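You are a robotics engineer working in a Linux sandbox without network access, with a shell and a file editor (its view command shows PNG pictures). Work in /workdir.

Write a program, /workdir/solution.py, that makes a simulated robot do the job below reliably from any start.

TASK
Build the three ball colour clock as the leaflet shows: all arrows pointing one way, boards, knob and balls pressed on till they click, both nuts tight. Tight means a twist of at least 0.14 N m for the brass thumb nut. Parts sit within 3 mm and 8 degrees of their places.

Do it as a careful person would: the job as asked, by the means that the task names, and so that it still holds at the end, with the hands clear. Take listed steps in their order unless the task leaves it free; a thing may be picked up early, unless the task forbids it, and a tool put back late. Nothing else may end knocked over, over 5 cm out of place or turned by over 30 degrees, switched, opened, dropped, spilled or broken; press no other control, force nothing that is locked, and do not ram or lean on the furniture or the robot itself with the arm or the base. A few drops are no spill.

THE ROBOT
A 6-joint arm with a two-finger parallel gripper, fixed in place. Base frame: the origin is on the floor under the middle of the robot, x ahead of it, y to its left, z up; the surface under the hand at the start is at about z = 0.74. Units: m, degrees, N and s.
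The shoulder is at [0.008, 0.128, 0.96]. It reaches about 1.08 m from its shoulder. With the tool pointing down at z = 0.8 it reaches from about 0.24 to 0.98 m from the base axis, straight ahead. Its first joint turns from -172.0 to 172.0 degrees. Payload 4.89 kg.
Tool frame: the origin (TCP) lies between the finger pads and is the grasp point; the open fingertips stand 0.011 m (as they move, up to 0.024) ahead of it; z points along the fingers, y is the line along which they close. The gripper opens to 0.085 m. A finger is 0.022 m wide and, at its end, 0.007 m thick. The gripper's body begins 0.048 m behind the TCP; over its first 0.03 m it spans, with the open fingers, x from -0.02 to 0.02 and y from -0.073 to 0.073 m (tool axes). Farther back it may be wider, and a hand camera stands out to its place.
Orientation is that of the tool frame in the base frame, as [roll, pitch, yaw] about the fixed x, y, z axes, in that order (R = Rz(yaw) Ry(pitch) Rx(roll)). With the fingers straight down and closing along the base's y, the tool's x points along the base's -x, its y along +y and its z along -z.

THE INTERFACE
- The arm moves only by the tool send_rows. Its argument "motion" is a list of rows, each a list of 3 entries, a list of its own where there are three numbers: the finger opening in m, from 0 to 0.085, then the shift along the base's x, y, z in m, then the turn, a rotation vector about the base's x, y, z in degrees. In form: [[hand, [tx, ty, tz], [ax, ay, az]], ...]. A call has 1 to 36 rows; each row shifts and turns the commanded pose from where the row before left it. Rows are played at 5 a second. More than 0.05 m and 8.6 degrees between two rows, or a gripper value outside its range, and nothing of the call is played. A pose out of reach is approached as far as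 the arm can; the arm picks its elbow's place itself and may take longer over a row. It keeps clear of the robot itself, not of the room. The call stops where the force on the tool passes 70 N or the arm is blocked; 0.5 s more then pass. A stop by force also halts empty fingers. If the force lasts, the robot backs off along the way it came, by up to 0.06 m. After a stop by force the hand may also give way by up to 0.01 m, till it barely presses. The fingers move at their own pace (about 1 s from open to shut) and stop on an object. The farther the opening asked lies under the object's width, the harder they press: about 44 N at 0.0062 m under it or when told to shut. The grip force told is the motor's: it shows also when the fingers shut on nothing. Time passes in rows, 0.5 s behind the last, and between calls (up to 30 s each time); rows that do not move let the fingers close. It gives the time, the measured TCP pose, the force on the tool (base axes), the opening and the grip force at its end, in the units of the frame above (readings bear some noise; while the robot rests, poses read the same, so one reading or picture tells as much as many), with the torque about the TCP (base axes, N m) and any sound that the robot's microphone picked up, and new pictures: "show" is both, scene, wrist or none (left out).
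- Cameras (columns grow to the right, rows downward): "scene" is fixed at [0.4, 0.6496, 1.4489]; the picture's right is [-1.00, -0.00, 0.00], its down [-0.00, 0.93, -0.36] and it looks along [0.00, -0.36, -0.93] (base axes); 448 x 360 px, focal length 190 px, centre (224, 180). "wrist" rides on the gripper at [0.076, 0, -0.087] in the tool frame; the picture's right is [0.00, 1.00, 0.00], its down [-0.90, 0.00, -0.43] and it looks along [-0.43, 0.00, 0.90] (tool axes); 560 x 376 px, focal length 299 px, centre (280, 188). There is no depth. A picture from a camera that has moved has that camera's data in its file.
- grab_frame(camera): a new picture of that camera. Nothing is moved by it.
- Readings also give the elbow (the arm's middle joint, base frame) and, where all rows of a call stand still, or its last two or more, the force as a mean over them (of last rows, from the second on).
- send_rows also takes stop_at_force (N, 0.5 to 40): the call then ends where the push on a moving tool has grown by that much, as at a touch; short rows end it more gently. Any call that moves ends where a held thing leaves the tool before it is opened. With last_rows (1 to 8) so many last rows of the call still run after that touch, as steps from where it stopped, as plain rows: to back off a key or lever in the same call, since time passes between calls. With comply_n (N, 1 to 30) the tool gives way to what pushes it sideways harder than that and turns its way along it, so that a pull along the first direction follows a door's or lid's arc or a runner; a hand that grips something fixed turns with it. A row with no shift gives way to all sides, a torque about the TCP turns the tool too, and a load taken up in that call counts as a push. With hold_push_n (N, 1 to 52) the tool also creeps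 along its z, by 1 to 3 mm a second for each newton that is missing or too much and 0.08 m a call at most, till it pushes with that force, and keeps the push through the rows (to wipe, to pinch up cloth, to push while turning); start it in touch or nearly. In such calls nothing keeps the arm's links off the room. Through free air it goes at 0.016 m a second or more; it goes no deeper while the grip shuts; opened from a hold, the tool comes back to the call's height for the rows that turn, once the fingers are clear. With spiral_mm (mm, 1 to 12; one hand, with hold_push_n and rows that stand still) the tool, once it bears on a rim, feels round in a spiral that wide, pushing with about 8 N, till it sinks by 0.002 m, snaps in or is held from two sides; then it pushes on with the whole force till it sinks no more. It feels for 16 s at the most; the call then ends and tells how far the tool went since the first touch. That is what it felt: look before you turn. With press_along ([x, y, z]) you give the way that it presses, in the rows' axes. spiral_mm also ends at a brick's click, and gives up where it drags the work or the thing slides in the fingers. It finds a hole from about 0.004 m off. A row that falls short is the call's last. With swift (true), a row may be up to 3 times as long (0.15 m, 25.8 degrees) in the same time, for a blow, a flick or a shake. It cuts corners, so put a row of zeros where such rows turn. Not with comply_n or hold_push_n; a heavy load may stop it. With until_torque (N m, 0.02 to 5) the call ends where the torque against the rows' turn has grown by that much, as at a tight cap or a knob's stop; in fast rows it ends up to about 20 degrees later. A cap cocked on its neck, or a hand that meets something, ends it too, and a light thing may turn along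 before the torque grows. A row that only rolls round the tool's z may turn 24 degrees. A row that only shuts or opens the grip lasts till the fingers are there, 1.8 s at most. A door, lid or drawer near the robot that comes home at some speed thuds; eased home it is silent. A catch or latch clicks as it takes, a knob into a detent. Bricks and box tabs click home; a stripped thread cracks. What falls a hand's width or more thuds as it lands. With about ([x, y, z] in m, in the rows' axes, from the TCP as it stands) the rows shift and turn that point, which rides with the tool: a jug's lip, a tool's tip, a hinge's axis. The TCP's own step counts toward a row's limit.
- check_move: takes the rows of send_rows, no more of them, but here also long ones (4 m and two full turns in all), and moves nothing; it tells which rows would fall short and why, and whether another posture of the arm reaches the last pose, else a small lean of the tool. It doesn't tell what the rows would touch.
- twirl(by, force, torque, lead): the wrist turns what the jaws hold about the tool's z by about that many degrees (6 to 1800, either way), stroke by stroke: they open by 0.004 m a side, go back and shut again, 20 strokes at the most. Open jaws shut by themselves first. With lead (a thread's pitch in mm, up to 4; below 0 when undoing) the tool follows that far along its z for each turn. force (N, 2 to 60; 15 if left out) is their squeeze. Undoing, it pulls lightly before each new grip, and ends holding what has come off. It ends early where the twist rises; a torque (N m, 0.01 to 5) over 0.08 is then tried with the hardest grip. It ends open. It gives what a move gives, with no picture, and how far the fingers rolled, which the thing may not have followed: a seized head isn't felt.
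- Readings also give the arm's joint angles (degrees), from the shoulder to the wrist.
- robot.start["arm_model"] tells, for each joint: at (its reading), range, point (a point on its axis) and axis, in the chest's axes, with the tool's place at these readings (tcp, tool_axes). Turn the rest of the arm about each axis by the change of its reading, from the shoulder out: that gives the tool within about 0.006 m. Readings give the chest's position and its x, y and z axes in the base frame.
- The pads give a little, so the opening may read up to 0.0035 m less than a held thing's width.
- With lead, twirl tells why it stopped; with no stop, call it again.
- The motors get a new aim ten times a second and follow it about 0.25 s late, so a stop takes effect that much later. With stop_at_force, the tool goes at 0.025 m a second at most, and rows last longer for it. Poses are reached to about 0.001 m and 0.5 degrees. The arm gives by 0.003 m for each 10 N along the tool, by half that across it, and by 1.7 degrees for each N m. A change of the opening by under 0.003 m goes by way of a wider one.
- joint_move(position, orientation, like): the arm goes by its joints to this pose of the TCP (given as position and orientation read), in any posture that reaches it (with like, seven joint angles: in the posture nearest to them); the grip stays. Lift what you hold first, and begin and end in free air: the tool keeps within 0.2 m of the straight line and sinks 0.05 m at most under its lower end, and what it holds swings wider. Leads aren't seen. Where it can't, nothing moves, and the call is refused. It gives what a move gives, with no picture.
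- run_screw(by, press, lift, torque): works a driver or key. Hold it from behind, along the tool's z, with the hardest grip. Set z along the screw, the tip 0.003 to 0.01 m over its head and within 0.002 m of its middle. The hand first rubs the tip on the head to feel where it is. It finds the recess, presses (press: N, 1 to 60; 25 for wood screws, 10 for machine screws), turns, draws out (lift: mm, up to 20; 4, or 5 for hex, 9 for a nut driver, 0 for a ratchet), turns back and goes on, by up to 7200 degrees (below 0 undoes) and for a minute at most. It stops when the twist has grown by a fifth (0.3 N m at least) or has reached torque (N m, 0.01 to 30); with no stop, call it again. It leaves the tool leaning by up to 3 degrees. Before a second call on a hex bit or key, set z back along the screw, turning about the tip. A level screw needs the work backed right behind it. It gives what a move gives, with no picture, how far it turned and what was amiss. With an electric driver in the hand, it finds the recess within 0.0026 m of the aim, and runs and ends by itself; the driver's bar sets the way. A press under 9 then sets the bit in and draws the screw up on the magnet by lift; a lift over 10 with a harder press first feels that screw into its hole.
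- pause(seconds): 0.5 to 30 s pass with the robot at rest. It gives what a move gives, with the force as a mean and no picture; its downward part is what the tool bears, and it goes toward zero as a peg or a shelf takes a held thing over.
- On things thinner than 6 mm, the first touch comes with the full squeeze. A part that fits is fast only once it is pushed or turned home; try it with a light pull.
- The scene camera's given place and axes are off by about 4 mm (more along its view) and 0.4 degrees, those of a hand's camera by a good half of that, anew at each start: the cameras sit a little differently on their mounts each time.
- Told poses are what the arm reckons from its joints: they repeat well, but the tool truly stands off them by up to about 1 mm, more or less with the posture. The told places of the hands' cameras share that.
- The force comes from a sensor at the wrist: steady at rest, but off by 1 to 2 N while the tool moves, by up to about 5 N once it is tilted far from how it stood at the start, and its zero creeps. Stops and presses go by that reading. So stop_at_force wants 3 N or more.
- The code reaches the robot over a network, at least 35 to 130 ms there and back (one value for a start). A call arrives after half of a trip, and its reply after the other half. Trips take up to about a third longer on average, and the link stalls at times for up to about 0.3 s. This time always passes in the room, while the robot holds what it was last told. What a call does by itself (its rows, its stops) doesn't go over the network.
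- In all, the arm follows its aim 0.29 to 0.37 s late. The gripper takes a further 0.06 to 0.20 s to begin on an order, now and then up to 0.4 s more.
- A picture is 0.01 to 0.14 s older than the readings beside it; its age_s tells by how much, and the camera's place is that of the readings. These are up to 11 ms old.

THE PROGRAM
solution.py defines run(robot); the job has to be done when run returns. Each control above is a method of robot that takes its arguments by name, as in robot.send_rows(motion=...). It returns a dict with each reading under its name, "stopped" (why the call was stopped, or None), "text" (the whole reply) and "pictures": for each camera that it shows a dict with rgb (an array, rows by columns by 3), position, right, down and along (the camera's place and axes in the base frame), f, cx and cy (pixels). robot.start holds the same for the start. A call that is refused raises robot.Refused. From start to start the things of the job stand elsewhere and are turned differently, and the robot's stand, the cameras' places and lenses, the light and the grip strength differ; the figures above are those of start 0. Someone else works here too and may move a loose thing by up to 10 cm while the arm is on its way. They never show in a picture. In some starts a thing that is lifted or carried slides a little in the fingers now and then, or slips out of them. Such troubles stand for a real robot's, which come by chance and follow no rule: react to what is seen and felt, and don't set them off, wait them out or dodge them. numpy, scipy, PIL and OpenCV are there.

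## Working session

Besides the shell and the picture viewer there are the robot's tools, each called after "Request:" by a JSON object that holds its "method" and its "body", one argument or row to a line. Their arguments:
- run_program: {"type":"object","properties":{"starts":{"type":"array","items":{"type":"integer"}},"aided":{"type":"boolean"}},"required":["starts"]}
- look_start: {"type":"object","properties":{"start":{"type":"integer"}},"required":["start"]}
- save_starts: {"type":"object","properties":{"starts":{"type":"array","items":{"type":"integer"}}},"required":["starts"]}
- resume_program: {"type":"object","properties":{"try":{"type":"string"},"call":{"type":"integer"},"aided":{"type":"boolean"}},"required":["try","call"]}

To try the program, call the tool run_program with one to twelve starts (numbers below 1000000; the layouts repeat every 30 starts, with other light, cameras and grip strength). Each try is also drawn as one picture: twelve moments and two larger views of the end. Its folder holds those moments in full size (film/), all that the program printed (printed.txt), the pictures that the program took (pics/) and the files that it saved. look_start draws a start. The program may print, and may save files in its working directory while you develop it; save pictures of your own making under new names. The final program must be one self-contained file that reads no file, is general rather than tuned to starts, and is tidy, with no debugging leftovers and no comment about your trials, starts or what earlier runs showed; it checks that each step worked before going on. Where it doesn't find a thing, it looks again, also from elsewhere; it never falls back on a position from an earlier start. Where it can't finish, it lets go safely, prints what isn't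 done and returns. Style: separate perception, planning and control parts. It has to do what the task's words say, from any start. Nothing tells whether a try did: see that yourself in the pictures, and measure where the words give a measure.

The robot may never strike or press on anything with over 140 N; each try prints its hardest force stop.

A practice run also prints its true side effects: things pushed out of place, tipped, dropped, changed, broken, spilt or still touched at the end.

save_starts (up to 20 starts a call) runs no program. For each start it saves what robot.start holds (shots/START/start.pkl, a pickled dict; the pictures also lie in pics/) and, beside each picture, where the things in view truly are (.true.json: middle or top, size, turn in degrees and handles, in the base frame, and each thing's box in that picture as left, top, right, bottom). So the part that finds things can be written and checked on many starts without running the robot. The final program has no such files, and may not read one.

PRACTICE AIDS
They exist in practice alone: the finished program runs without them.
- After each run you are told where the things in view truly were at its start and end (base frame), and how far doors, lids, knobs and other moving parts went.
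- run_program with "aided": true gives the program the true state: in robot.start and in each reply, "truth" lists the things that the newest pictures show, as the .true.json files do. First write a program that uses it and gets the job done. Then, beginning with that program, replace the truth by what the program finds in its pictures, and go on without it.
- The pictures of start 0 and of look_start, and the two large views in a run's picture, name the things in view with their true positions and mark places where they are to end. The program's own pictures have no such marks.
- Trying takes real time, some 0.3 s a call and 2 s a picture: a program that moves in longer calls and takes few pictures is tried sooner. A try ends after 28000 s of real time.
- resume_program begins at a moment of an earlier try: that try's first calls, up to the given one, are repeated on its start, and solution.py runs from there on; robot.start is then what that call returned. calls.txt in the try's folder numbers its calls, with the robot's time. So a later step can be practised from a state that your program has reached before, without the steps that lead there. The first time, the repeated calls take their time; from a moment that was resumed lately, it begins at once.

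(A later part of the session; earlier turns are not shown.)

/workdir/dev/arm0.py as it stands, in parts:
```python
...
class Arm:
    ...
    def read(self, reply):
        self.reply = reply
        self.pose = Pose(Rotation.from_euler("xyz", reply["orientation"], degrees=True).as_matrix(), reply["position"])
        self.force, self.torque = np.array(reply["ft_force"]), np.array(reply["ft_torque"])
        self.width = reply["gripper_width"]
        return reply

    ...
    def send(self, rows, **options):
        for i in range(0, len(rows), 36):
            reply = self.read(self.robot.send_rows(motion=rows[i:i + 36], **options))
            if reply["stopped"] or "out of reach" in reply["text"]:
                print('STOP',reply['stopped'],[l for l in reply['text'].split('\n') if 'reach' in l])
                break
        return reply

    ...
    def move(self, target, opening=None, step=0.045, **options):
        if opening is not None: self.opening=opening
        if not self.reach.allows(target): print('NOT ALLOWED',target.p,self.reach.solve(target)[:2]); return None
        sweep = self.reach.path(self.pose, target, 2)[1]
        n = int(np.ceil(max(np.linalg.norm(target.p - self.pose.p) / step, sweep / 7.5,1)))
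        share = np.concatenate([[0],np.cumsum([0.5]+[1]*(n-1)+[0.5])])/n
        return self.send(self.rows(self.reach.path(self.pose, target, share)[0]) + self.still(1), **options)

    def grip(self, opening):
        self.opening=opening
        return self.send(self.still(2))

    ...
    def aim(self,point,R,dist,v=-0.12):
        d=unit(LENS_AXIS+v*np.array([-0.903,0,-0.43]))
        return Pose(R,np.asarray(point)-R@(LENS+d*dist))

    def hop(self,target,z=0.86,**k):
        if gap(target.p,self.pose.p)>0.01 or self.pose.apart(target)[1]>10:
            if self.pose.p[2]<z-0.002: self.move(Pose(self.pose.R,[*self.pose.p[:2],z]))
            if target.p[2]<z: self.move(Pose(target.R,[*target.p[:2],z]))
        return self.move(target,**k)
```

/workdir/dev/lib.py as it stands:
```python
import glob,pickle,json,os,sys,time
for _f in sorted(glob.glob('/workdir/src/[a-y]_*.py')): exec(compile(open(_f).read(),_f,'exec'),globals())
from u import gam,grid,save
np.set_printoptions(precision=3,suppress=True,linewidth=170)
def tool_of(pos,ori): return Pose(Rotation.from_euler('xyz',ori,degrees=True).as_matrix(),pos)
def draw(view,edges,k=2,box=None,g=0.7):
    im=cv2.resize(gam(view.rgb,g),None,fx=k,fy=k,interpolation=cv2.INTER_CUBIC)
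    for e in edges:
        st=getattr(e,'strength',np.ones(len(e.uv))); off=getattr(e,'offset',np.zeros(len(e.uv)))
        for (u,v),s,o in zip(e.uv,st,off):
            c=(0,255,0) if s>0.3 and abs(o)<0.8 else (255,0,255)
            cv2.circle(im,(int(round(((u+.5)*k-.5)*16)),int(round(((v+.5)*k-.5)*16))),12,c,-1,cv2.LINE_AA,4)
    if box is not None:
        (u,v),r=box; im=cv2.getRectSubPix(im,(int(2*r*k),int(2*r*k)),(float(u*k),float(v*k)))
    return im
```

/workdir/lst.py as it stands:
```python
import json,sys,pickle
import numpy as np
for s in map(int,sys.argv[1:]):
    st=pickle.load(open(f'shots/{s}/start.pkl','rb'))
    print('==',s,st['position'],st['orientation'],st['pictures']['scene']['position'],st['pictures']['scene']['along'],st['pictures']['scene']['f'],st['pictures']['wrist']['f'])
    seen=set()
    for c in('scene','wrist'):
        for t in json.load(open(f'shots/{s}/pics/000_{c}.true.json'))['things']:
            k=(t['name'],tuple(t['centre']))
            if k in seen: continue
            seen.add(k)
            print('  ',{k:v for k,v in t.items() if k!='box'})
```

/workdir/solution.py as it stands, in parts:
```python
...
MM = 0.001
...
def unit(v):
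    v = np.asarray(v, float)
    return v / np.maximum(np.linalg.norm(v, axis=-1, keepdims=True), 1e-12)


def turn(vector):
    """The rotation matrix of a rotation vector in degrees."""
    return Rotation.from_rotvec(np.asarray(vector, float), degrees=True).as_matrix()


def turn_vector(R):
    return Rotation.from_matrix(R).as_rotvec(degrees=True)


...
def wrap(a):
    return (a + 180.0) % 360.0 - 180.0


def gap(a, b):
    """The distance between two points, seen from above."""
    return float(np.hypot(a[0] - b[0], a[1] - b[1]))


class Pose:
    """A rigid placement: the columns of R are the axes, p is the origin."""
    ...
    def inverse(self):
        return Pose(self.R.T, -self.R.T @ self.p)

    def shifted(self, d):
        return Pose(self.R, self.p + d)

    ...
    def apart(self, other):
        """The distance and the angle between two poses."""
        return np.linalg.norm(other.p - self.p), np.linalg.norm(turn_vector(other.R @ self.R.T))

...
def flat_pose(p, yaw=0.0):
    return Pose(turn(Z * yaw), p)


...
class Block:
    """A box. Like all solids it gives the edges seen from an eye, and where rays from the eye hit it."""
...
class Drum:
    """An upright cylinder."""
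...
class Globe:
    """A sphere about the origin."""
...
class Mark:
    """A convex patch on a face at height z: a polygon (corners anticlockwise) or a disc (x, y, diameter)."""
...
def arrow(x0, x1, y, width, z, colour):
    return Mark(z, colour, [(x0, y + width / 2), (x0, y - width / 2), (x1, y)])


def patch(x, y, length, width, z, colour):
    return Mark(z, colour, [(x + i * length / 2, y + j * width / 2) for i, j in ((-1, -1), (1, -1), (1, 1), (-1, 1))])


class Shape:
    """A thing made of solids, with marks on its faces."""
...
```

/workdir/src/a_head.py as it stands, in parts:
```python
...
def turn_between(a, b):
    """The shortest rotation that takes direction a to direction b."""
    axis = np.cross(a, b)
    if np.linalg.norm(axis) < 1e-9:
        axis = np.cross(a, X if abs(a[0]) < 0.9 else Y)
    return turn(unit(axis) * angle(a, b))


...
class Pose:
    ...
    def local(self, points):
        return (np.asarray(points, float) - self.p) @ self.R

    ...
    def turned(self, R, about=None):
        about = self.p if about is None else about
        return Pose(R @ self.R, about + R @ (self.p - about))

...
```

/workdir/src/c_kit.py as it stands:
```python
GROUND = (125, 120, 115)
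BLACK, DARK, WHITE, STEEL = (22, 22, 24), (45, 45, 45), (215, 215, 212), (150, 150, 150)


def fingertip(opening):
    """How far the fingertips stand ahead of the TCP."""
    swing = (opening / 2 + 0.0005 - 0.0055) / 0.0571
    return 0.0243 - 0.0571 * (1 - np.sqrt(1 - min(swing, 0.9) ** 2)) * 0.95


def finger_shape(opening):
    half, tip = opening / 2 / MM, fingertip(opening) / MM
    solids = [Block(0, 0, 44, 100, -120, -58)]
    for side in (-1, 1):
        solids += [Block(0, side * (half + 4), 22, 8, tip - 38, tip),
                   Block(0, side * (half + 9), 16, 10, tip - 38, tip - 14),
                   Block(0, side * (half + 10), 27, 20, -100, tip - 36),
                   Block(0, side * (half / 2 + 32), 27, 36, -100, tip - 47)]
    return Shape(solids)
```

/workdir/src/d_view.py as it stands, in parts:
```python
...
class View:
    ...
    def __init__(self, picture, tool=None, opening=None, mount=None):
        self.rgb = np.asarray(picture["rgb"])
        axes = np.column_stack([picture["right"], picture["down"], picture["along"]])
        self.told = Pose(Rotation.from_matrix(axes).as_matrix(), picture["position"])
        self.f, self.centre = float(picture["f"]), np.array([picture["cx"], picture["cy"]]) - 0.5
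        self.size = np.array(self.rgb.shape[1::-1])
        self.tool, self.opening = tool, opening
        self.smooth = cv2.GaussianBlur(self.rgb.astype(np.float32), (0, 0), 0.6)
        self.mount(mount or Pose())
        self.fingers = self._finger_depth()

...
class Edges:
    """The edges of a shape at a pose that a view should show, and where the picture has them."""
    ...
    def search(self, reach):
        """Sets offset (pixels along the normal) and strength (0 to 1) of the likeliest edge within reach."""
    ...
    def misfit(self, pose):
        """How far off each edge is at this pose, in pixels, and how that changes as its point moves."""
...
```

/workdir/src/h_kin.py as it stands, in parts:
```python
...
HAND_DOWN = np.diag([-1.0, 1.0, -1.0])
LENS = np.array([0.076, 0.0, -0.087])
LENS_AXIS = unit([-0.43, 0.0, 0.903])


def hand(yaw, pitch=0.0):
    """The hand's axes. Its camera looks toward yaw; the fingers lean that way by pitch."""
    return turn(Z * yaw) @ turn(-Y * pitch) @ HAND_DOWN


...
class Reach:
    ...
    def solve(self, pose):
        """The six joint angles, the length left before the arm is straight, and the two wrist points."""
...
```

View /workdir/pics/a.png

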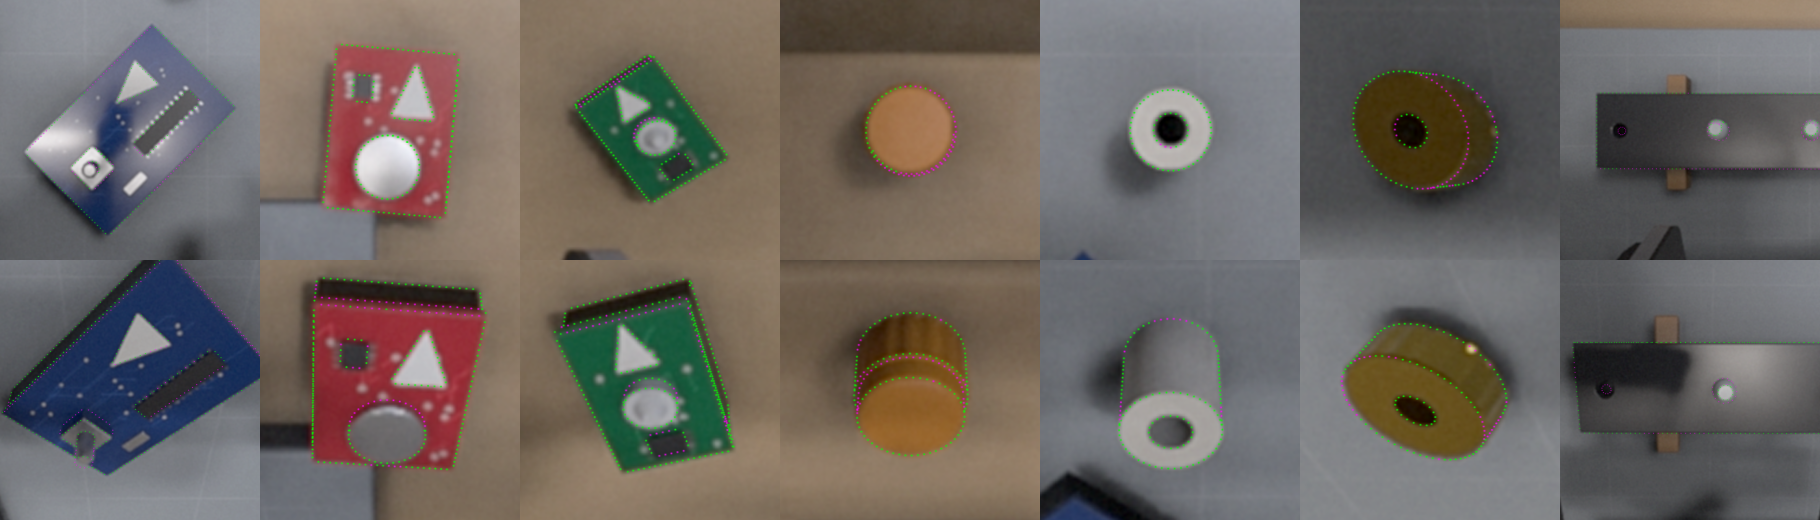

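```bash
cd /workdir; cat >> src/c_kit.py <<'E'
def base_shape():
    headers = [(-35, -32, 59, 41), (60, -32, 23, 19)] + [(x, 30, 21, 15) for x in (-46, 0, 46)]
    solids = [Block(0, 0, 219.4, 124.6, 0, 8.4, BLACK, BLACK), Block(0, 0, 212, 119, 8.4, 10, WHITE, BLACK)]
    solids += [Block(*header, 10, 14.6, BLACK, BLACK) for header in headers]
    solids += [Drum(x, 30, 5.4, 10, 42, (90, 90, 90), (90, 90, 90)) for x in (-96, 96)]
    marks = [arrow(-88, -76.5, -32, 9, 10, DARK), arrow(26.2, 37.7, -32, 9, 10, DARK)]
    return Shape(solids, marks + [arrow(x - 3.8, x + 4.4, 14.5, 5.6, 10, DARK) for x in (-46, 0, 46)], 2.5)


def board_shape(length, width, skirt, colour, solids, marks, spacing):
    plate = [Block(0, 0, length, width, 7.7, 9.3, colour), Block(0, 0, skirt, width, 0, 7.7, BLACK, BLACK)]
    return Shape(plate + solids, marks, spacing)


BLUE, RED, GREEN, ORANGE, BRASS = (25, 50, 120), (170, 40, 50), (20, 115, 65), (205, 115, 40), (150, 110, 25)
SHAPES = {
    "base": base_shape(),
    "blue": board_shape(69.8, 45.7, 64, BLUE, [Block(20, 0, 12, 12, 9.3, 14, STEEL), Drum(20, 0, 5.5, 14, 24, STEEL)],
                        [arrow(-20, -3, -11.1, 13.4, 9.3, WHITE), patch(-11.7, 8, 30.4, 7, 9.3, DARK)], 1.5),
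    "red": board_shape(31.9, 23.9, 28, RED, [Drum(-7, 0, 12.2, 9.3, 11.4, STEEL, STEEL)],
                       [arrow(2.5, 13.6, -4, 8.9, 9.3, WHITE), patch(7.8, 6, 5.2, 3.9, 9.3, DARK)], 1.0),
    "green": board_shape(30.8, 19.8, 26, GREEN, [Drum(-0.5, 0, 8.3, 9.3, 11.7, WHITE, STEEL)],
                         [arrow(5.7, 14.8, 0, 7.4, 9.3, WHITE), patch(-10.7, 0, 5.1, 6.4, 9.3, DARK)], 1.0),
    "knob": Shape([Drum(0, 0, 17.6, 0, 10, ORANGE), Drum(0, 0, 16.4, 10, 14.5, ORANGE)], [], 1.0),
    "spacer": Shape([Drum(0, 0, 15.1, 0, 17.8, WHITE)], [Mark(z, DARK, disc=(0, 0, 6.5)) for z in (0, 17.8)], 1.0),
    "nut": Shape([Drum(0, 0, 21.3, 4, 14, BRASS, BRASS), Drum(0, 0, 12, 0, 4, BRASS, BRASS)],
                 [Mark(z, BLACK, disc=(0, 0, 6)) for z in (0, 14)], 1.0),
    "bar": Shape([Block(0, 0, 216, 38, 0, 5, BLACK, BLACK)]
                 + [Drum(x, 0, d, z0, z1, top, STEEL) for x in (-46, 0, 46)
                    for d, z0, z1, top in ((9.4, 5, 11, STEEL), (6, 11, 14, WHITE))], [], 2.0),
    "ball": Shape([Globe(40, WHITE)], [], 1.5),
}


E
cat > src/e_fit.py <<'E'
class Fit:
    """A pose that has been fitted to pictures, and how well the pictures bear it out."""

    def __init__(self, pose, edges):
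        self.pose, self.edges = pose, edges
        self.count = sum(len(e.uv) for e in edges)
        met = [np.minimum(1, 2 * e.strength) * np.exp(-0.5 * (e.offset / 0.8) ** 2) for e in edges]
        self.shares = [float(m.mean()) if len(m) else 0.0 for m in met]
        self.support = float(np.concatenate(met).sum() / max(self.count, 1))


def nudged(pose, step):
    """The pose moved by a step of millimetres and degrees."""
    return Pose(turn(step[3:]) @ pose.R, pose.p + step[:3] * MM)


def departure(pose, home):
    return np.concatenate([(pose.p - home.p) / MM, turn_vector(pose.R @ home.R.T)])


def rates(pull, lever):
    """How errors change with a step, from how they change as their points move."""
    return np.hstack([pull * MM, np.cross(lever, pull) * np.pi / 180])


def fit(shape, pose, views, doubt, reaches=(4, 2.5, 1.5), axes=None, home=None, others=()):
    """Moves a shape till its edges lie on those of the pictures.

    doubt tells how far (3 times mm, 3 times degrees, along the given axes) the pose may be from home.
    """
    home = home or pose
    frame = np.kron(np.eye(2), np.eye(3) if axes is None else axes)
    belief = frame @ np.diag(1.0 / np.square(doubt)) @ frame.T
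    for reach in reaches:
        edges = [Edges(view, shape, pose, others).search(reach) for view in views]
        for _ in range(3):
            H, g = belief.copy(), belief @ departure(pose, home)
            for e in edges:
                if len(e.uv):
                    error, pull, world = e.misfit(pose)
                    J, weight = rates(pull, world - pose.p), 0.5 * e.strength / (1 + (error / (0.3 * reach)) ** 2)
                    H, g = H + J.T @ (J * weight[:, None]), g + J.T @ (weight * error)
            pose = nudged(pose, -np.linalg.solve(H, g))
    return Fit(pose, [Edges(view, shape, pose, others).search(1.5) for view in views])


def calibrate(shape, pose, views, mount):
    """Fits the camera's mount together with a thing that it has seen from several sides."""
    belief = np.diag(1.0 / np.square([50, 50, 20, 3, 3, 20, 3, 3, 3, 0.3, 0.3, 0.3]))
    home = pose
    for reach in (9, 6, 4, 2.5, 1.5, 1.5):
        edges = [Edges(view, shape, pose).search(reach) for view in views]
        for _ in range(3):
            H, g = belief.copy(), belief @ np.concatenate([departure(pose, home), departure(mount, Pose())])
            for e in edges:
                if len(e.uv):
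                    error, pull, world = e.misfit(pose)
                    axes = e.view.told.R
                    J = np.hstack([rates(pull, world - pose.p), -rates(pull @ axes, (world - e.view.eye) @ axes)])
                    weight = 0.1 * e.strength / (1 + (error / (0.4 * reach)) ** 2)
                    H, g = H + J.T @ (J * weight[:, None]), g + J.T @ (weight * error)
            step = -np.linalg.solve(H, g)
            pose, mount = nudged(pose, step[:6]), nudged(mount, step[6:])
            for view in views:
                view.mount(mount)
    return Fit(pose, [Edges(view, shape, pose).search(1.5) for view in views]), mount


E
python3 - <<'E'
s=open('/workdir/src/d_view.py').read()
s=s.replace("""        self.f, self.centre""","""        if tool is not None:
            self.told = tool @ LENS
        self.f, self.centre""")
open('/workdir/src/d_view.py','w').write(s)
s=open('/workdir/src/h_kin.py').read()
s=s.replace("""LENS = np.array([0.076, 0.0, -0.087])
LENS_AXIS = unit([-0.43, 0.0, 0.903])
""","")
open('/workdir/src/h_kin.py','w').write(s)
s=open('/workdir/src/c_kit.py').read()
s=s.replace("""def fingertip(""","""LENS = Pose(turn(-25.5 * Y) @ turn(90 * Z), [0.0758, 0.0, -0.0874])


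def fingertip(""")
open('/workdir/src/c_kit.py','w').write(s)
s=open('/workdir/dev/arm0.py').read()
s=s.replace("""        d=unit(LENS_AXIS+v*np.array([-0.903,0,-0.43]))
        return Pose(R,np.asarray(point)-R@(LENS+d*dist))""","""        return Pose(R,np.asarray(point)-R@LENS(unit([0,v,1])*dist))""")
open('/workdir/dev/arm0.py','w').write(s)
E
cat > dev/x.py <<'E'
NAMES={'clock':'base','black':'bar','cream':'spacer','blue':'blue','red':'red','green':'green','orange':'knob','brass':'nut','white':'ball'}
WIDTH={'blue':0.046,'red':0.024,'green':0.020,'knob':0.0176,'spacer':0.015,'nut':0.0215,'bar':0.038,'ball':0.04}
TIPZ={'blue':0.002,'red':0.002,'green':0.002,'knob':0.004,'spacer':0.005,'nut':0.0045,'bar':-0.003,'ball':0.011}
np.set_printoptions(precision=2,suppress=True,linewidth=170)
class X_:
    def __init__(s,robot):
        s.robot=robot; s.a=Arm(robot); s.T=[]; s.note(); s.n=0
    def note(s):
        for t in s.a.truth:
            k=NAMES.get(t['name'].split()[0])
            if k:
                s.T=[u for u in s.T if not(u[0]==k and (gap(u[1].p,t['centre'])<0.015 or k in('base','bar','blue','red','knob')))]
                s.T.append((k,flat_pose(t['centre'][:2]+[t['centre'][2] if k=='ball' else t['foot_top_z'][0]],t['yaw']),t))
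    def look(s,tag=''):
        s.n+=1; v=s.a.look(f'{s.n:03d}{tag}'); s.note(); return v
    def get(s,k): return [u[1] for u in s.T if u[0]==k]
    def say(s,tag):
        r=s.a.reply; extra=[l for l in r['text'].split('\n') if not l.startswith(('time','position','orient','ft_','gripper','finger_f','joint','elbow','chest'))]
        print(f"  {tag}: t={r['time']} z={s.a.pose.p[2]*1000:.1f} F={s.a.force} T={s.a.torque} w={s.a.width*1000:.1f} g={r['finger_force']}",extra)
    def calib(s):
        a=s.a; B=s.get('base')[0]; V=[]
        for yaw,pitch,d in[(45,-20,0.23),(45,20,0.19),(-45,10,0.2),(135,10,0.2),(45,0,0.17)]:
            a.hop(a.aim(B([0,0,0.01]),hand(yaw,pitch),d,-0.15)); V.append(s.look('cal'))
        f,a.mount=calibrate(SHAPES['base'],B,V,Pose()); s.B=f.pose
        print('calib',f.pose.p*1000,f.pose.yaw,f.pose.tilt,f.shares,a.mount.p*1000,turn_vector(a.mount.R)*100)
    def fine(s,P,n=3,tol=0.00025):
        a=s.a
        for i in range(n):
            a.move(P,step=0.02); e=a.pose.apart(P)
            if e[0]<tol and e[1]<0.25: break
        return e
    def pick(s,k,P,yaw=None):
        a=s.a
        a.grip(0.085) if a.opening<0.08 else None
        for i in range(3):
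            a.hop(a.aim(P.p,hand(45,0),0.17,-0.15)); v=s.look(k)
            Q=min(s.get(k),key=lambda q:gap(q.p,P.p))
            if gap(Q.p,P.p)<0.01: break
            P=Q
        f=fit(SHAPES[k],Q,[v],[5,5,0.3,0.1,0.1,5]); P=f.pose
        print(k,'seen',P.p*1000,round(P.yaw,1),round(f.support,2),'truth',Q.p*1000)
        if yaw is None: yaw=P.yaw if abs(wrap(P.yaw-45))<90 else P.yaw+180
        w=WIDTH[k]; foot=P.p[2]-(0.0195 if k=='ball' else 0)
        G=Pose(hand(yaw),[*P.p[:2],foot+TIPZ[k]+fingertip(w)])
        a.move(G.shifted(0.04*Z),opening=w+0.014); s.fine(G,2); a.grip(0.0); s.say('gripped')
        H=a.pose.inverse()@P
        a.move(a.pose.shifted(0.05*Z)); v=s.look('held'+k)
        f=fit(SHAPES[k],a.pose@H,[v],[1,0.5,0.5,1,2,2],axes=a.pose.R); H2=a.pose.inverse()@f.pose
        print('  in hand',H.p*1000,H2.p*1000,turn_vector(H2.R@H.R.T),round(f.support,2),f.count)
        return H2
    def over(s,k,H,seat,h,others=()):
        a=s.a
        a.hop((s.B@seat).shifted(h*Z)@H.inverse(),0.85); v=s.look('over'+k)
        f=fit(SHAPES[k],a.pose@H,[v],[1,0.5,0.5,1,2,2],axes=a.pose.R); H2=a.pose.inverse()@f.pose
        b=fit(SHAPES['base'],s.B,[v],[3,3,0.2,0.1,0.1,2],others=[(SHAPES[k],f.pose)]+[(SHAPES[n],s.B@p) for n,p in others])
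        print('  over: hand',departure(H2,H),round(f.support,2),'base',departure(b.pose,s.B),round(b.support,2),b.count); s.B=b.pose
        return H2
    def down(s,d,force,step=0.001):
        a=s.a; n=int(np.ceil(d/step)); a.send([[a.opening,[0,0,-d/n],[0,0,0]]]*n,stop_at_force=force)
    def rel(s,H,seat): return departure(s.B.inverse()@s.a.pose@H,seat)
    def leave(s,k):
        a=s.a; a.grip(WIDTH[k]+0.01); a.move(a.pose.shifted(0.05*Z))
SEAT={'red':flat_pose([0.06,-0.032,0.01]),'blue':flat_pose([-0.035,-0.032,0.01])}
E
cat > dev/e4.py <<'E'
def run(robot):
    s=X_(robot); a=s.a
    a.move(Pose(hand(45),[0.25,0.62,1.02])); s.look(); a.move(Pose(hand(45),[0.6,0.3,1.02])); s.look()
    s.calib()
    k='red'; seat=SEAT[k]
    H=s.pick(k,s.get(k)[0]); H=s.over(k,H,seat,0.012)
    for off in([3,0],[2,0],[1.5,0],[1,0],[0,2],[0,1.5],[0,1],[0.5,0.5],[0,0]):
        P=s.B@seat.shifted(np.array(off+[7.0])*MM)@H.inverse()
        e=s.fine(P); r0=s.rel(H,seat); s.down(0.006,4,0.0005); print(off,r0,'->',s.rel(H,seat)); s.say('touch')
        if off!=[0,0]: a.move(P,step=0.005)
    for i in range(12):
        s.down(0.0008,30,0.0004); print(s.rel(H,seat)); s.say('press')
        if a.force[2]>30: break
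    a.move(a.pose.shifted(0.005*Z)); s.say('pull'); a.move(a.pose.shifted(0.003*Z)); s.say('pull'); s.look()
    a.move(a.pose.shifted(-0.003*Z))
    s.leave(k); s.look(); print([u[2] for u in s.T if u[0] in('red','base')])
E
cat > mk.sh <<'E'
cd /workdir; cat src/[a-e]_*.py src/h_*.py dev/arm0.py dev/x.py dev/$1.py > solution.py
E
sh mk.sh e4; cd dev; python3 -c "
from lib import *
print(LENS.R.T)"; python3 ../lst.py 28 2>&1 | head -0; cd ..; python3 lst.py 28 | cut -c1-130
```

```text
[[ 0.     1.     0.   ]
 [-0.903  0.    -0.431]
 [-0.431  0.     0.903]]
== 28 [0.289, 0.3405, 1.0932] [179.9, 0.0, -179.9] [0.0508 0.6501 1.289 ] [ 0.6324  0.0774 -0.7708] 150.1 299.0
   {'name': 'clock kit base', 'centre': [0.491, 0.502, 0.769], 'size': [0.22, 0.125, 0.043], 'yaw': -45.0, 'tilt': 0, 'foot_top_z'
   {'name': 'black ball bar', 'centre': [0.34, 0.488, 0.763], 'size': [0.216, 0.038, 0.014], 'yaw': -36.0, 'tilt': 4, 'foot_top_z'
   {'name': 'cream spacer', 'centre': [0.281, 0.4, 0.749], 'size': [0.015, 0.015, 0.018], 'yaw': -134.0, 'tilt': 0, 'foot_top_z': 
   {'name': 'blue controller board', 'centre': [0.163, 0.777, 0.752], 'size': [0.07, 0.046, 0.024], 'yaw': 58.0, 'tilt': 0, 'foot_
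   {'name': 'red timekeeper board', 'centre': [0.401, 0.711, 0.754], 'size': [0.032, 0.024, 0.012], 'yaw': -171.0, 'tilt': 0, 'foo
   {'name': 'green lamp board', 'centre': [0.237, 0.449, 0.747], 'size': [0.031, 0.02, 0.014], 'yaw': -26.0, 'tilt': 0, 'foot_top_
   {'name': 'green lamp board', 'centre': [0.126, 0.645, 0.747], 'size': [0.031, 0.02, 0.014], 'yaw': 94.0, 'tilt': 0, 'foot_top_z
   {'name': 'green lamp board', 'centre': [0.31, 0.8, 0.747], 'size': [0.031, 0.02, 0.014], 'yaw': -159.0, 'tilt': 0, 'foot_top_z'
   {'name': 'orange setting knob', 'centre': [0.37, 0.326, 0.747], 'size': [0.018, 0.018, 0.015], 'yaw': -93.0, 'tilt': 0, 'foot_t
   {'name': 'brass thumb nut', 'centre': [0.329, 0.36, 0.747], 'size': [0.022, 0.022, 0.014], 'yaw': 45.0, 'tilt': 0, 'foot_top_z'
   {'name': 'brass thumb nut', 'centre': [0.63, 0.514, 0.747], 'size': [0.022, 0.022, 0.014], 'yaw': 17.0, 'tilt': 0, 'foot_top_z'
   {'name': 'white diffuser ball', 'centre': [0.494, 0.259, 0.768], 'size': [0.04, 0.04, 0.039], 'yaw': -82.0, 'tilt': 0, 'foot_to
   {'name': 'white diffuser ball', 'centre': [0.825, 0.316, 0.76], 'size': [0.04, 0.04, 0.039], 'yaw': -55.0, 'tilt': 0, 'foot_top
   {'name': 'white diffuser ball', 'centre': [0.693, 0.259, 0.768], 'size': [0.04, 0.04, 0.039], 'yaw': 11.0, 'tilt': 0, 'foot_top
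   {'name': 'grey project board', 'centre': [0.455, 0.467, 0.749], 'size': [0.64, 0.28, 0.018], 'yaw': -45.0, 'tilt': 0, 'foot_top
```

Request:
{"method": "run_program", "body": {
  "starts": [13],
  "aided": true
}}

```text
start 13: the program ran to its end; ended at 132 s after 93 calls; force stops 0; side effects: none; picture: runs/009_start13/film.png
truly, at the start (base frame, m): clock kit base middle [0.561, 0.573, 0.769], turned -45.0 degrees; black ball bar middle [0.468, 0.479, 0.765], turned -45.0 degrees; blue controller board middle [0.345, 0.478, 0.752], turned -46.0 degrees; red timekeeper board middle [0.486, 0.75, 0.754], turned 80.0 degrees; green lamp board middle [0.253, 0.559, 0.747], turned -94.0 degrees; orange setting knob middle [0.27, 0.68, 0.755], turned 154.0 degrees; brass thumb nut middle [0.892, 0.37, 0.747], turned -14.0 degrees; brass thumb nut middle [0.771, 0.221, 0.747], turned -136.0 degrees; white diffuser ball middle [0.673, 0.412, 0.768], turned -49.0 degrees; white diffuser ball middle [0.833, 0.427, 0.768], turned 22.0 degrees; white diffuser ball middle [0.508, 0.311, 0.76], turned 100.0 degrees; grey project board middle [0.526, 0.537, 0.749], turned -45.0 degrees
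truly, at the end (base frame, m): clock kit base middle [0.562, 0.573, 0.769], turned -45.0 degrees; black ball bar middle [0.468, 0.48, 0.765], turned -45.0 degrees; blue controller board middle [0.345, 0.478, 0.752], turned -46.0 degrees; red timekeeper board middle [0.581, 0.508, 0.764], turned -45.0 degrees; white diffuser ball middle [0.673, 0.412, 0.768], turned -49.0 degrees; white diffuser ball middle [0.833, 0.427, 0.768], turned 23.0 degrees; white diffuser ball middle [0.508, 0.311, 0.76], turned 100.0 degrees; grey project board middle [0.526, 0.538, 0.749], turned -45.0 degrees; colour clock leaflet middle [0.767, 0.747, 0.873], turned -53.0 degrees; blue project board middle [0.675, 0.686, 0.445], turned -45.0 degrees
as much as was asked; the commanded pose now lies on the row's line, as far along as the tool got"]
STOP stopped in row 11: the force on the tool changed by as much as was asked; the commanded pose now lies on the row's line, as far along as the tool got []
[0, 0] [ 0.18 -0.07  6.81 -0.3   0.36 -0.05] -> [ 0.23 -0.35  4.11  0.    0.26 -0.15]
  touch: t=111.7 z=786.9 F=[-0.2 -0.1 -0.4] T=[0.01 0.09 0.01] w=24.0 g=37.6 ["stopped in row 11: the force on the tool changed by as much as was asked; the commanded pose now lies on the row's line, as far along as the tool got"]
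[ 0.18 -0.3   4.11 -0.2   0.36 -0.05]
  press: t=112.8 z=786.9 F=[-3.4 -2.2  0.9] T=[0.   0.15 0.01] w=24.0 g=37.7 []
[ 0.25 -0.28  4.11 -0.3   0.36 -0.05]
  press: t=113.9 z=786.9 F=[-4.  -2.1  3.3] T=[-0.09  0.18  0.  ] w=24.0 g=38.1 []
[ 0.25 -0.28  4.01 -0.3   0.36 -0.05]
  press: t=115.0 z=786.8 F=[-4.4 -2.6  5. ] T=[-0.1   0.22  0.  ] w=24.0 g=37.4 []
[ 0.32 -0.21  3.61 -0.3   0.36 -0.05]
  press: t=116.1 z=786.4 F=[-4.9 -3.   6.7] T=[-0.07  0.2   0.  ] w=24.0 g=38.0 []
[ 0.2  -0.09  3.31 -0.2   0.16 -0.15]
  press: t=117.2 z=786.1 F=[-2.8 -4.   6.7] T=[-0.09  0.15  0.  ] w=24.0 g=37.2 []
[ 0.32  0.08  2.71 -0.3   0.36 -0.05]
  press: t=118.3 z=785.5 F=[-5.2 -3.   8.4] T=[-0.13  0.21  0.  ] w=24.0 g=37.6 []
[-0.01 -0.16  1.51 -0.2   0.16 -0.15]
  press: t=119.3 z=784.3 F=[-3.3 -4.1  6.6] T=[-0.08  0.09  0.02] w=24.0 g=38.1 ['heard: snap']
[-0.01 -0.16  1.11 -0.2   0.16 -0.15]
  press: t=120.4 z=783.9 F=[-2.7 -3.8  6.7] T=[-0.13  0.17  0.  ] w=24.0 g=38.2 []
[ 0.2   0.06  0.21 -0.2   0.16 -0.15]
  press: t=121.5 z=783.0 F=[-3.4 -3.7  7.6] T=[-0.18  0.12  0.01] w=24.0 g=37.8 []
[ 0.16  0.06  0.21 -0.2   0.26 -0.15]
  press: t=122.6 z=783.0 F=[-3.5 -4.2  9.4] T=[-0.14  0.19  0.01] w=24.0 g=38.0 []
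[ 0.16  0.06  0.21 -0.2   0.26 -0.15]
  press: t=123.7 z=783.0 F=[-3.9 -4.5  9.4] T=[-0.09  0.13  0.02] w=24.0 g=38.2 []
[ 0.09  0.13  0.11 -0.2   0.26 -0.15]
  press: t=124.8 z=782.9 F=[-3.9 -4.2 11.2] T=[-0.17  0.24  0.  ] w=24.0 g=38.0 []
  pull: t=126.1 z=782.9 F=[-1.5 -2.9  1.4] T=[-0.05  0.14  0.02] w=24.0 g=37.8 []
  pull: t=127.4 z=783.2 F=[-0.8 -2.2 -5.6] T=[-0.11  0.02  0.02] w=24.0 g=37.9 []
[{'name': 'clock kit base', 'centre': [0.562, 0.573, 0.769], 'size': [0.22, 0.125, 0.043], 'yaw': -45.0, 'tilt': 0, 'foot_top_z': [0.748, 0.791]}, {'name': 'red timekeeper board', 'centre': [0.581, 0.508, 0.764], 'size': [0.032, 0.024, 0.012], 'yaw': -45.0, 'tilt': 1, 'foot_top_z': [0.758, 0.77]}]
```

```bash
cd /workdir; grep -v ^STOP runs/009_start13/printed.txt | cut -c1-150 | head -24
```

```text
NOT ALLOWED [0.6  0.61 0.88] (array([39.66, 72.17, 10.35, 62.6 , 91.82, -5.02]), np.float64(0.003327347732466457))
calib [561.28 572.5  747.  ] -45.00938439642356 0.09144214694336725 [0.8311479924947484, 0.71498934386234, 0.9296843659666821, 0.9340090914925471, 0.9
red seen [485.78 749.94 747.89] 80.4 0.91 truth [486. 750. 748.]
  gripped: t=39.4 z=773.5 F=[ 0.2 -0.4  0.1] T=[0.04 0.03 0.  ] w=24.0 g=37.5 ['mean force: [-0.07, -0.49, 0.16]']
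  in hand [ 0.07 -0.27 25.61] [ 0.05  0.06 25.71] [0.08 1.16 0.08] 0.66 193
  over: hand [-0.09  0.09  0.07 -0.12 -0.41 -0.02] 0.59 base [ 0.04  0.08 -0.02  0.02  0.1   0.02] 0.9 334
[3, 0] [ 2.67  0.31  6.61 -0.4  -0.14  0.15] -> [ 2.7   0.43  6.41 -0.3  -0.04  0.15]
  touch: t=53.8 z=789.2 F=[ 0.  -0.1  1.1] T=[ 0.03 -0.01 -0.01] w=24.0 g=37.7 ["stopped in row 5: the force on the tool changed by as much as was ask
[2, 0] [ 1.99 -0.18  6.51 -0.4  -0.04  0.15] -> [ 2.13  0.01  6.41 -0.3  -0.04  0.15]
  touch: t=60.8 z=789.2 F=[ 0.1 -0.1  1.2] T=[ 0.03 -0.01 -0.02] w=24.0 g=38.3 ["stopped in row 6: the force on the tool changed by as much as was ask
[1.5, 0] [ 0.48  0.23  6.81 -0.1   0.16 -0.15] -> [ 0.42  0.21  6.51  0.    0.46 -0.05]
  touch: t=67.5 z=789.3 F=[-1.9  4.3  0.4] T=[ 0.1   0.05 -0.01] w=24.0 g=37.4 ["stopped in row 5: the force on the tool changed by as much as was ask
[1, 0] [ 0.86 -0.15  7.01  0.3  -0.04 -0.14] -> [ 0.6  -0.04  7.11  0.4   0.06 -0.04]
  touch: t=74.5 z=789.9 F=[-0.7  1.7  0.5] T=[0.05 0.07 0.01] w=24.0 g=38.1 ["stopped in row 6: the force on the tool changed by as much as was asked;
[0, 2] [ 0.52  0.85  6.91 -0.3  -0.24 -0.05] -> [ 0.52  0.38  5.21 -0.4  -0.24 -0.05]
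  touch: t=81.8 z=788.0 F=[-0.6 -0.5  0.2] T=[-0.04  0.07  0.01] w=24.0 g=37.9 ["stopped in row 8: the force on the tool changed by as much as was ask
[0, 1.5] [ 0.51  0.97  7.21 -0.2   0.26  0.15] -> [ 0.63  0.8   4.61 -0.1   0.16  0.15]
  touch: t=89.5 z=787.4 F=[ 0.4  0.  -0.2] T=[-0.07 -0.1   0.01] w=24.0 g=37.7 ["stopped in row 10: the force on the tool changed by as much as was as
[0, 1] [ 0.29  1.04  7.51  0.1  -0.04  0.46] -> [ 0.21  1.06  6.21  0.01 -0.34  0.45]
  touch: t=96.4 z=789.0 F=[ 2.2 -4.7  0.3] T=[-0.1   0.02  0.  ] w=24.0 g=38.0 ["stopped in row 6: the force on the tool changed by as much as was ask
[0.5, 0.5] [ 0.18  1.06  7.21  0.    0.06 -0.25] -> [ 0.18  1.1   5.31  0.41  0.36 -0.24]
  touch: t=103.8 z=788.1 F=[ 2.   3.3 -0.5] T=[ 0.04 -0.02  0.02] w=24.0 g=37.7 ["stopped in row 8: the force on the tool changed by as much as was as
[0, 0] [ 0.18 -0.07  6.81 -0.3   0.36 -0.05] -> [ 0.23 -0.35  4.11  0.    0.26 -0.15]
  touch: t=111.7 z=786.9 F=[-0.2 -0.1 -0.4] T=[0.01 0.09 0.01] w=24.0 g=37.6 ["stopped in row 11: the force on the tool changed by as much as was aske
```

```bash
cd /workdir; python3 - <<'E'
s=open('dev/x.py').read()
s=s.replace("f=fit(SHAPES[k],Q,[v],[5,5,0.3,0.1,0.1,5]); P=f.pose","f=fit(SHAPES[k],Q,[v],[5,5,0.3,0.1,0.1,5]) if k!='bar' else fit(SHAPES[k],Q.shifted(0.007*Z),[v],[5,5,5,5,5,5],reaches=(9,6,4,2,1.5)); P=f.pose")
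s=s.replace("G=Pose(hand(yaw),[*P.p[:2],foot+TIPZ[k]+fingertip(w)])","""G=Pose(hand(yaw),[*P.p[:2],foot+TIPZ[k]+fingertip(w)])
        if k=='bar': G=G.turned(turn_between(Z,P.R[:,2]),P.p)""")
s=s.replace("""not l.startswith(('time',""","""not l.startswith(('mean f','time',""").replace("""finger_force']}",extra)""","""finger_force']}",[l[:200].replace("the force on the tool changed by as much as was asked; the commanded pose now lies on the row's line, as far along as the tool got",'F') for l in extra])""")
s=s.replace("""SEAT={""","""    def insert(s,k,H,seat,h,force=20,touch=5):
        a=s.a
        for i in range(2):
            s.fine((s.B@seat).shifted(h*Z)@H.inverse())
            if i==0: H=s.over(k,H,seat,None)
        print('  at',s.rel(H,seat))
        s.down(h+0.003,touch,0.001); print('  ',s.rel(H,seat)); s.say('touch')
        if force:
            s.down(0.012,force,0.001); print('  ',s.rel(H,seat)); s.say('press')
        return H
SEAT={'knob':flat_pose([-0.015,-0.032,0.025]),'bar':flat_pose([0,0.03,0.028]),""")
s=s.replace("a.hop((s.B@seat).shifted(h*Z)@H.inverse(),0.85); v=","h and a.hop((s.B@seat).shifted(h*Z)@H.inverse(),0.85); v=")
open('dev/x.py','w').write(s)
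s=open('dev/arm0.py').read()
s=s.replace("""                print('STOP',reply['stopped'],[l for l in reply['text'].split('\\n') if 'reach' in l])""","""                if 'as was asked' not in str(reply['stopped']): print('STOP',reply['stopped'],[l for l in reply['text'].split('\\n') if 'reach' in l])""")
open('dev/arm0.py','w').write(s)
E
cat > dev/e5.py <<'E'
def run(robot):
    s=X_(robot); a=s.a
    a.move(Pose(hand(45),[0.22,0.6,1.02])); s.look(); a.move(Pose(hand(45),[0.6,0.25,1.02])); s.look()
    s.calib()
    def loose(k): return [p for p in s.get(k) if not(np.abs(s.B.local(p.p)[:2])<[0.11,0.063]).all()]
    def do(k,seat,h,force=20,yaw=None,leave=True):
        H=s.pick(k,loose(k)[0],yaw)
        if k in('knob','spacer','nut','ball'):
            H=Pose(hand(s.B.yaw).T@s.B.R,H.p)
        if k=='bar' and abs(wrap((a.pose@H).yaw-s.B.yaw))>90: H=H@flat_pose([0,0,0],180)
        a.hop((s.B@seat).shifted((h+0.003)*Z)@H.inverse(),0.86)
        H=s.insert(k,H,seat,h,force)
        if leave:
            s.leave(k); s.look('done'+k); print('  truth',[(s.B.local(u[2]['centre'])*1000,u[2]['tilt'],u[2]['foot_top_z']) for u in s.T if u[0]==k and gap(u[1].p,(s.B@seat).p)<0.03])
        return H
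    do('red',SEAT['red'],0.011); do('blue',SEAT['blue'],0.011)
    for x in(-0.046,0,0.046): do('green',flat_pose([x,0.03,0.01]),0.011)
    do('knob',SEAT['knob'],0.013)
    for x in(-0.096,0.096): do('spacer',flat_pose([x,0.03,0.01]),0.037,0)
    do('bar',SEAT['bar'],0.019,0)
    for x in(-0.096,0.096):
        H=do('nut',flat_pose([x,0.03,0.039]),0.008,0,leave=False)
        a.grip(0.03)
        for i in range(4):
            a.read(robot.twirl(by=720,force=15,torque=0.2,lead=1.0)); s.say('twirl')
            s.look('tw'); print('  truth',[(s.B.local(u[2]['centre'])*1000,u[2]['yaw'],u[2]['tilt'],u[2]['foot_top_z']) for u in s.T if u[0]=='nut' and gap(u[1].p,s.B([x,0.03,0]))<0.03])
            if 'tight' in a.reply['text'] or 'twist' in a.reply['text']: break
        a.opening=0.035; a.move(a.pose.shifted(0.05*Z))
    for x in(-0.046,0,0.046): do('ball',flat_pose([x,0.03,0.0525]),0.013)
E
sh mk.sh e5
```

```text
(no output)
```

Request:
{"method": "run_program", "body": {
  "starts": [28],
  "aided": true
}}

```text
start 28: the program ran to its end; ended at 592 s after 378 calls; force stops 0; side effects: none; picture: runs/010_start28/film.png
truly, at the start (base frame, m): clock kit base middle [0.491, 0.502, 0.769], turned -45.0 degrees; black ball bar middle [0.34, 0.488, 0.763], turned -36.0 degrees; cream spacer middle [0.281, 0.4, 0.749], turned -134.0 degrees; blue controller board middle [0.163, 0.777, 0.752], turned 58.0 degrees; red timekeeper board middle [0.401, 0.711, 0.754], turned -171.0 degrees; green lamp board middle [0.237, 0.449, 0.747], turned -26.0 degrees; green lamp board middle [0.126, 0.645, 0.747], turned 94.0 degrees; green lamp board middle [0.31, 0.8, 0.747], turned -159.0 degrees; orange setting knob middle [0.37, 0.326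, 0.747], turned -93.0 degrees; brass thumb nut middle [0.329, 0.36, 0.747], turned 45.0 degrees; brass thumb nut middle [0.63, 0.514, 0.747], turned 17.0 degrees; white diffuser ball middle [0.494, 0.259, 0.768], turned -82.0 degrees; white diffuser ball middle [0.825, 0.316, 0.76], turned -55.0 degrees; white diffuser ball middle [0.693, 0.259, 0.768], turned 11.0 degrees; grey project board middle [0.455, 0.467, 0.749], turned -45.0 degrees
truly, at the end (base frame, m): clock kit base middle [0.491, 0.502, 0.769], turned -45.0 degrees; black ball bar middle [0.512, 0.524, 0.783], turned -45.0 degrees; blue controller board middle [0.443, 0.504, 0.77], turned -45.0 degrees; red timekeeper board middle [0.511, 0.437, 0.763], turned -45.0 degrees; green lamp board middle [0.126, 0.645, 0.747], turned 94.0 degrees; green lamp board middle [0.31, 0.8, 0.747], turned -159.0 degrees; orange setting knob middle [0.428, 0.465, 0.756], turned 136.0 degrees; brass thumb nut middle [0.329, 0.36, 0.747], turned 45.0 degrees; white diffuser ball middle [0.479, 0.556, 0.801], turned 135.0 degrees; white diffuser ball middle [0.825, 0.316, 0.76], turned -55.0 degrees; white diffuser ball middle [0.693, 0.259, 0.768], turned 11.0 degrees; grey project board middle [0.455, 0.467, 0.749], turned -45.0 degrees; colour clock leaflet middle [0.666, 0.729, 0.873], turned -58.0 degrees
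15.3 ['fingers rolled: 0.0', 'strokes: 0', 'stopped: the jaws are shut, and hold nothing']
  truth []
  twirl: t=470.0 z=815.2 F=[-0.4 -0.1  0.6] T=[ 0.02 -0.08  0.03] w=0.0 g=16.1 ['fingers rolled: 0.0', 'strokes: 0', 'stopped: the jaws are shut, and hold nothing']
  truth []
  twirl: t=472.2 z=815.2 F=[-0.6  0.   0.5] T=[ 0.   -0.1   0.03] w=0.0 g=16.6 ['fingers rolled: 0.0', 'strokes: 0', 'stopped: the jaws are shut, and hold nothing']
  truth []
ball seen [493.89 260.17 767.93] -81.8 0.84 truth [494. 259. 768.]
  gripped: t=487.5 z=781.8 F=[-1.4 -0.4  0.4] T=[ 0.04 -0.25  0.01] w=39.6 g=20.0 []
  in hand [ 0.34 -0.51 13.87] [-0.19 -0.06 13.38] [ 0. -0. -0.] 0.96 62
  over: hand [ 0.37  0.05 -0.31  0.    0.    0.  ] 0.79 base [-0.    0.22 -0.07  0.02  0.01  0.03] 0.56 586
  at [-0.56 -0.78 12.28 -0.1   0.28 -0.16]
   [-0.55 -0.52  0.68 -0.1   0.28 -0.16]
  touch: t=507.9 z=814.8 F=[-0.7  0.   1.4] T=[ 0.   -0.12  0.01] w=39.6 g=19.6 ['heard: snap', 'stopped in row 16: F']
   [-0.25  1.42 -3.72  0.4   0.28 -0.17]
  press: t=510.9 z=810.4 F=[-1.  -0.1 16.3] T=[ 0.09 -0.19 -0.01] w=39.6 g=19.5 []
  truth [(array([-45.3 ,  31.19,  52.44]), 0, [0.782, 0.821])]
ball seen [494.35 259.77 819.  ] -81.0 0.11 truth [494. 259. 819.]
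  gripped: t=528.3 z=832.7 F=[-0.7  0.   0.6] T=[-0.01 -0.1   0.  ] w=0.0 g=14.3 []
  in hand [-0.13 -0.   13.7 ] [-0.09  0.   13.7 ] [-0. -0. -0.] 0.03 45
  over: hand [-0.71  0.22 -0.09 -0.   -0.   -0.  ] 0.29 base [-0.    0.26 -0.05  0.   -0.02 -0.09] 0.49 438
  at [ 0.14  0.22 12.64 -0.02 -0.39 -0.17]
   [-0.13  0.75 -0.46 -0.02 -0.39 -0.17]
  touch: t=547.8 z=814.1 F=[-0.3  0.1  1.1] T=[-0.03 -0.07  0.  ] w=0.0 g=10.7 ['stopped in row 16: F']
   [-0.06  1.15 -0.47 -0.12 -0.09 -0.17]
  press: t=550.7 z=814.1 F=[0.2 0.5 1.8] T=[-0.06  0.    0.01] w=0.0 g=9.7 ['stopped in row 12: F']
  truth []
ball seen [493.79 258.83 819.  ] -81.0 0.08 truth [494. 259. 819.]
  gripped: t=566.6 z=833.0 F=[-0.1  0.6  0.3] T=[-0.09 -0.02  0.01] w=0.0 g=16.7 []
  in hand [ 0.01 -0.56 14.  ] [-0.07 -0.52 13.98] [ 0. -0.  0.] 0.06 46
  over: hand [-0.44 -0.1  -0.04  0.   -0.    0.  ] 0.2 base [ 0.11 -0.37 -0.02  0.   -0.01 -0.06] 0.56 431
  at [ 0.17  0.47 13.15 -0.01  0.1  -0.02]
   [ 0.12  0.95 -0.76  0.09  0.1  -0.02]
  touch: t=585.8 z=814.1 F=[-0.3  0.   4.4] T=[-0.03  0.    0.01] w=0.0 g=16.7 []
   [ 0.26  1.14 -0.66  0.29  0.1   0.08]
  press: t=588.7 z=814.2 F=[-0.1 -0.1  3.7] T=[-0.06  0.02  0.01] w=0.0 g=16.0 ['stopped in row 12: F']
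  truth []
```

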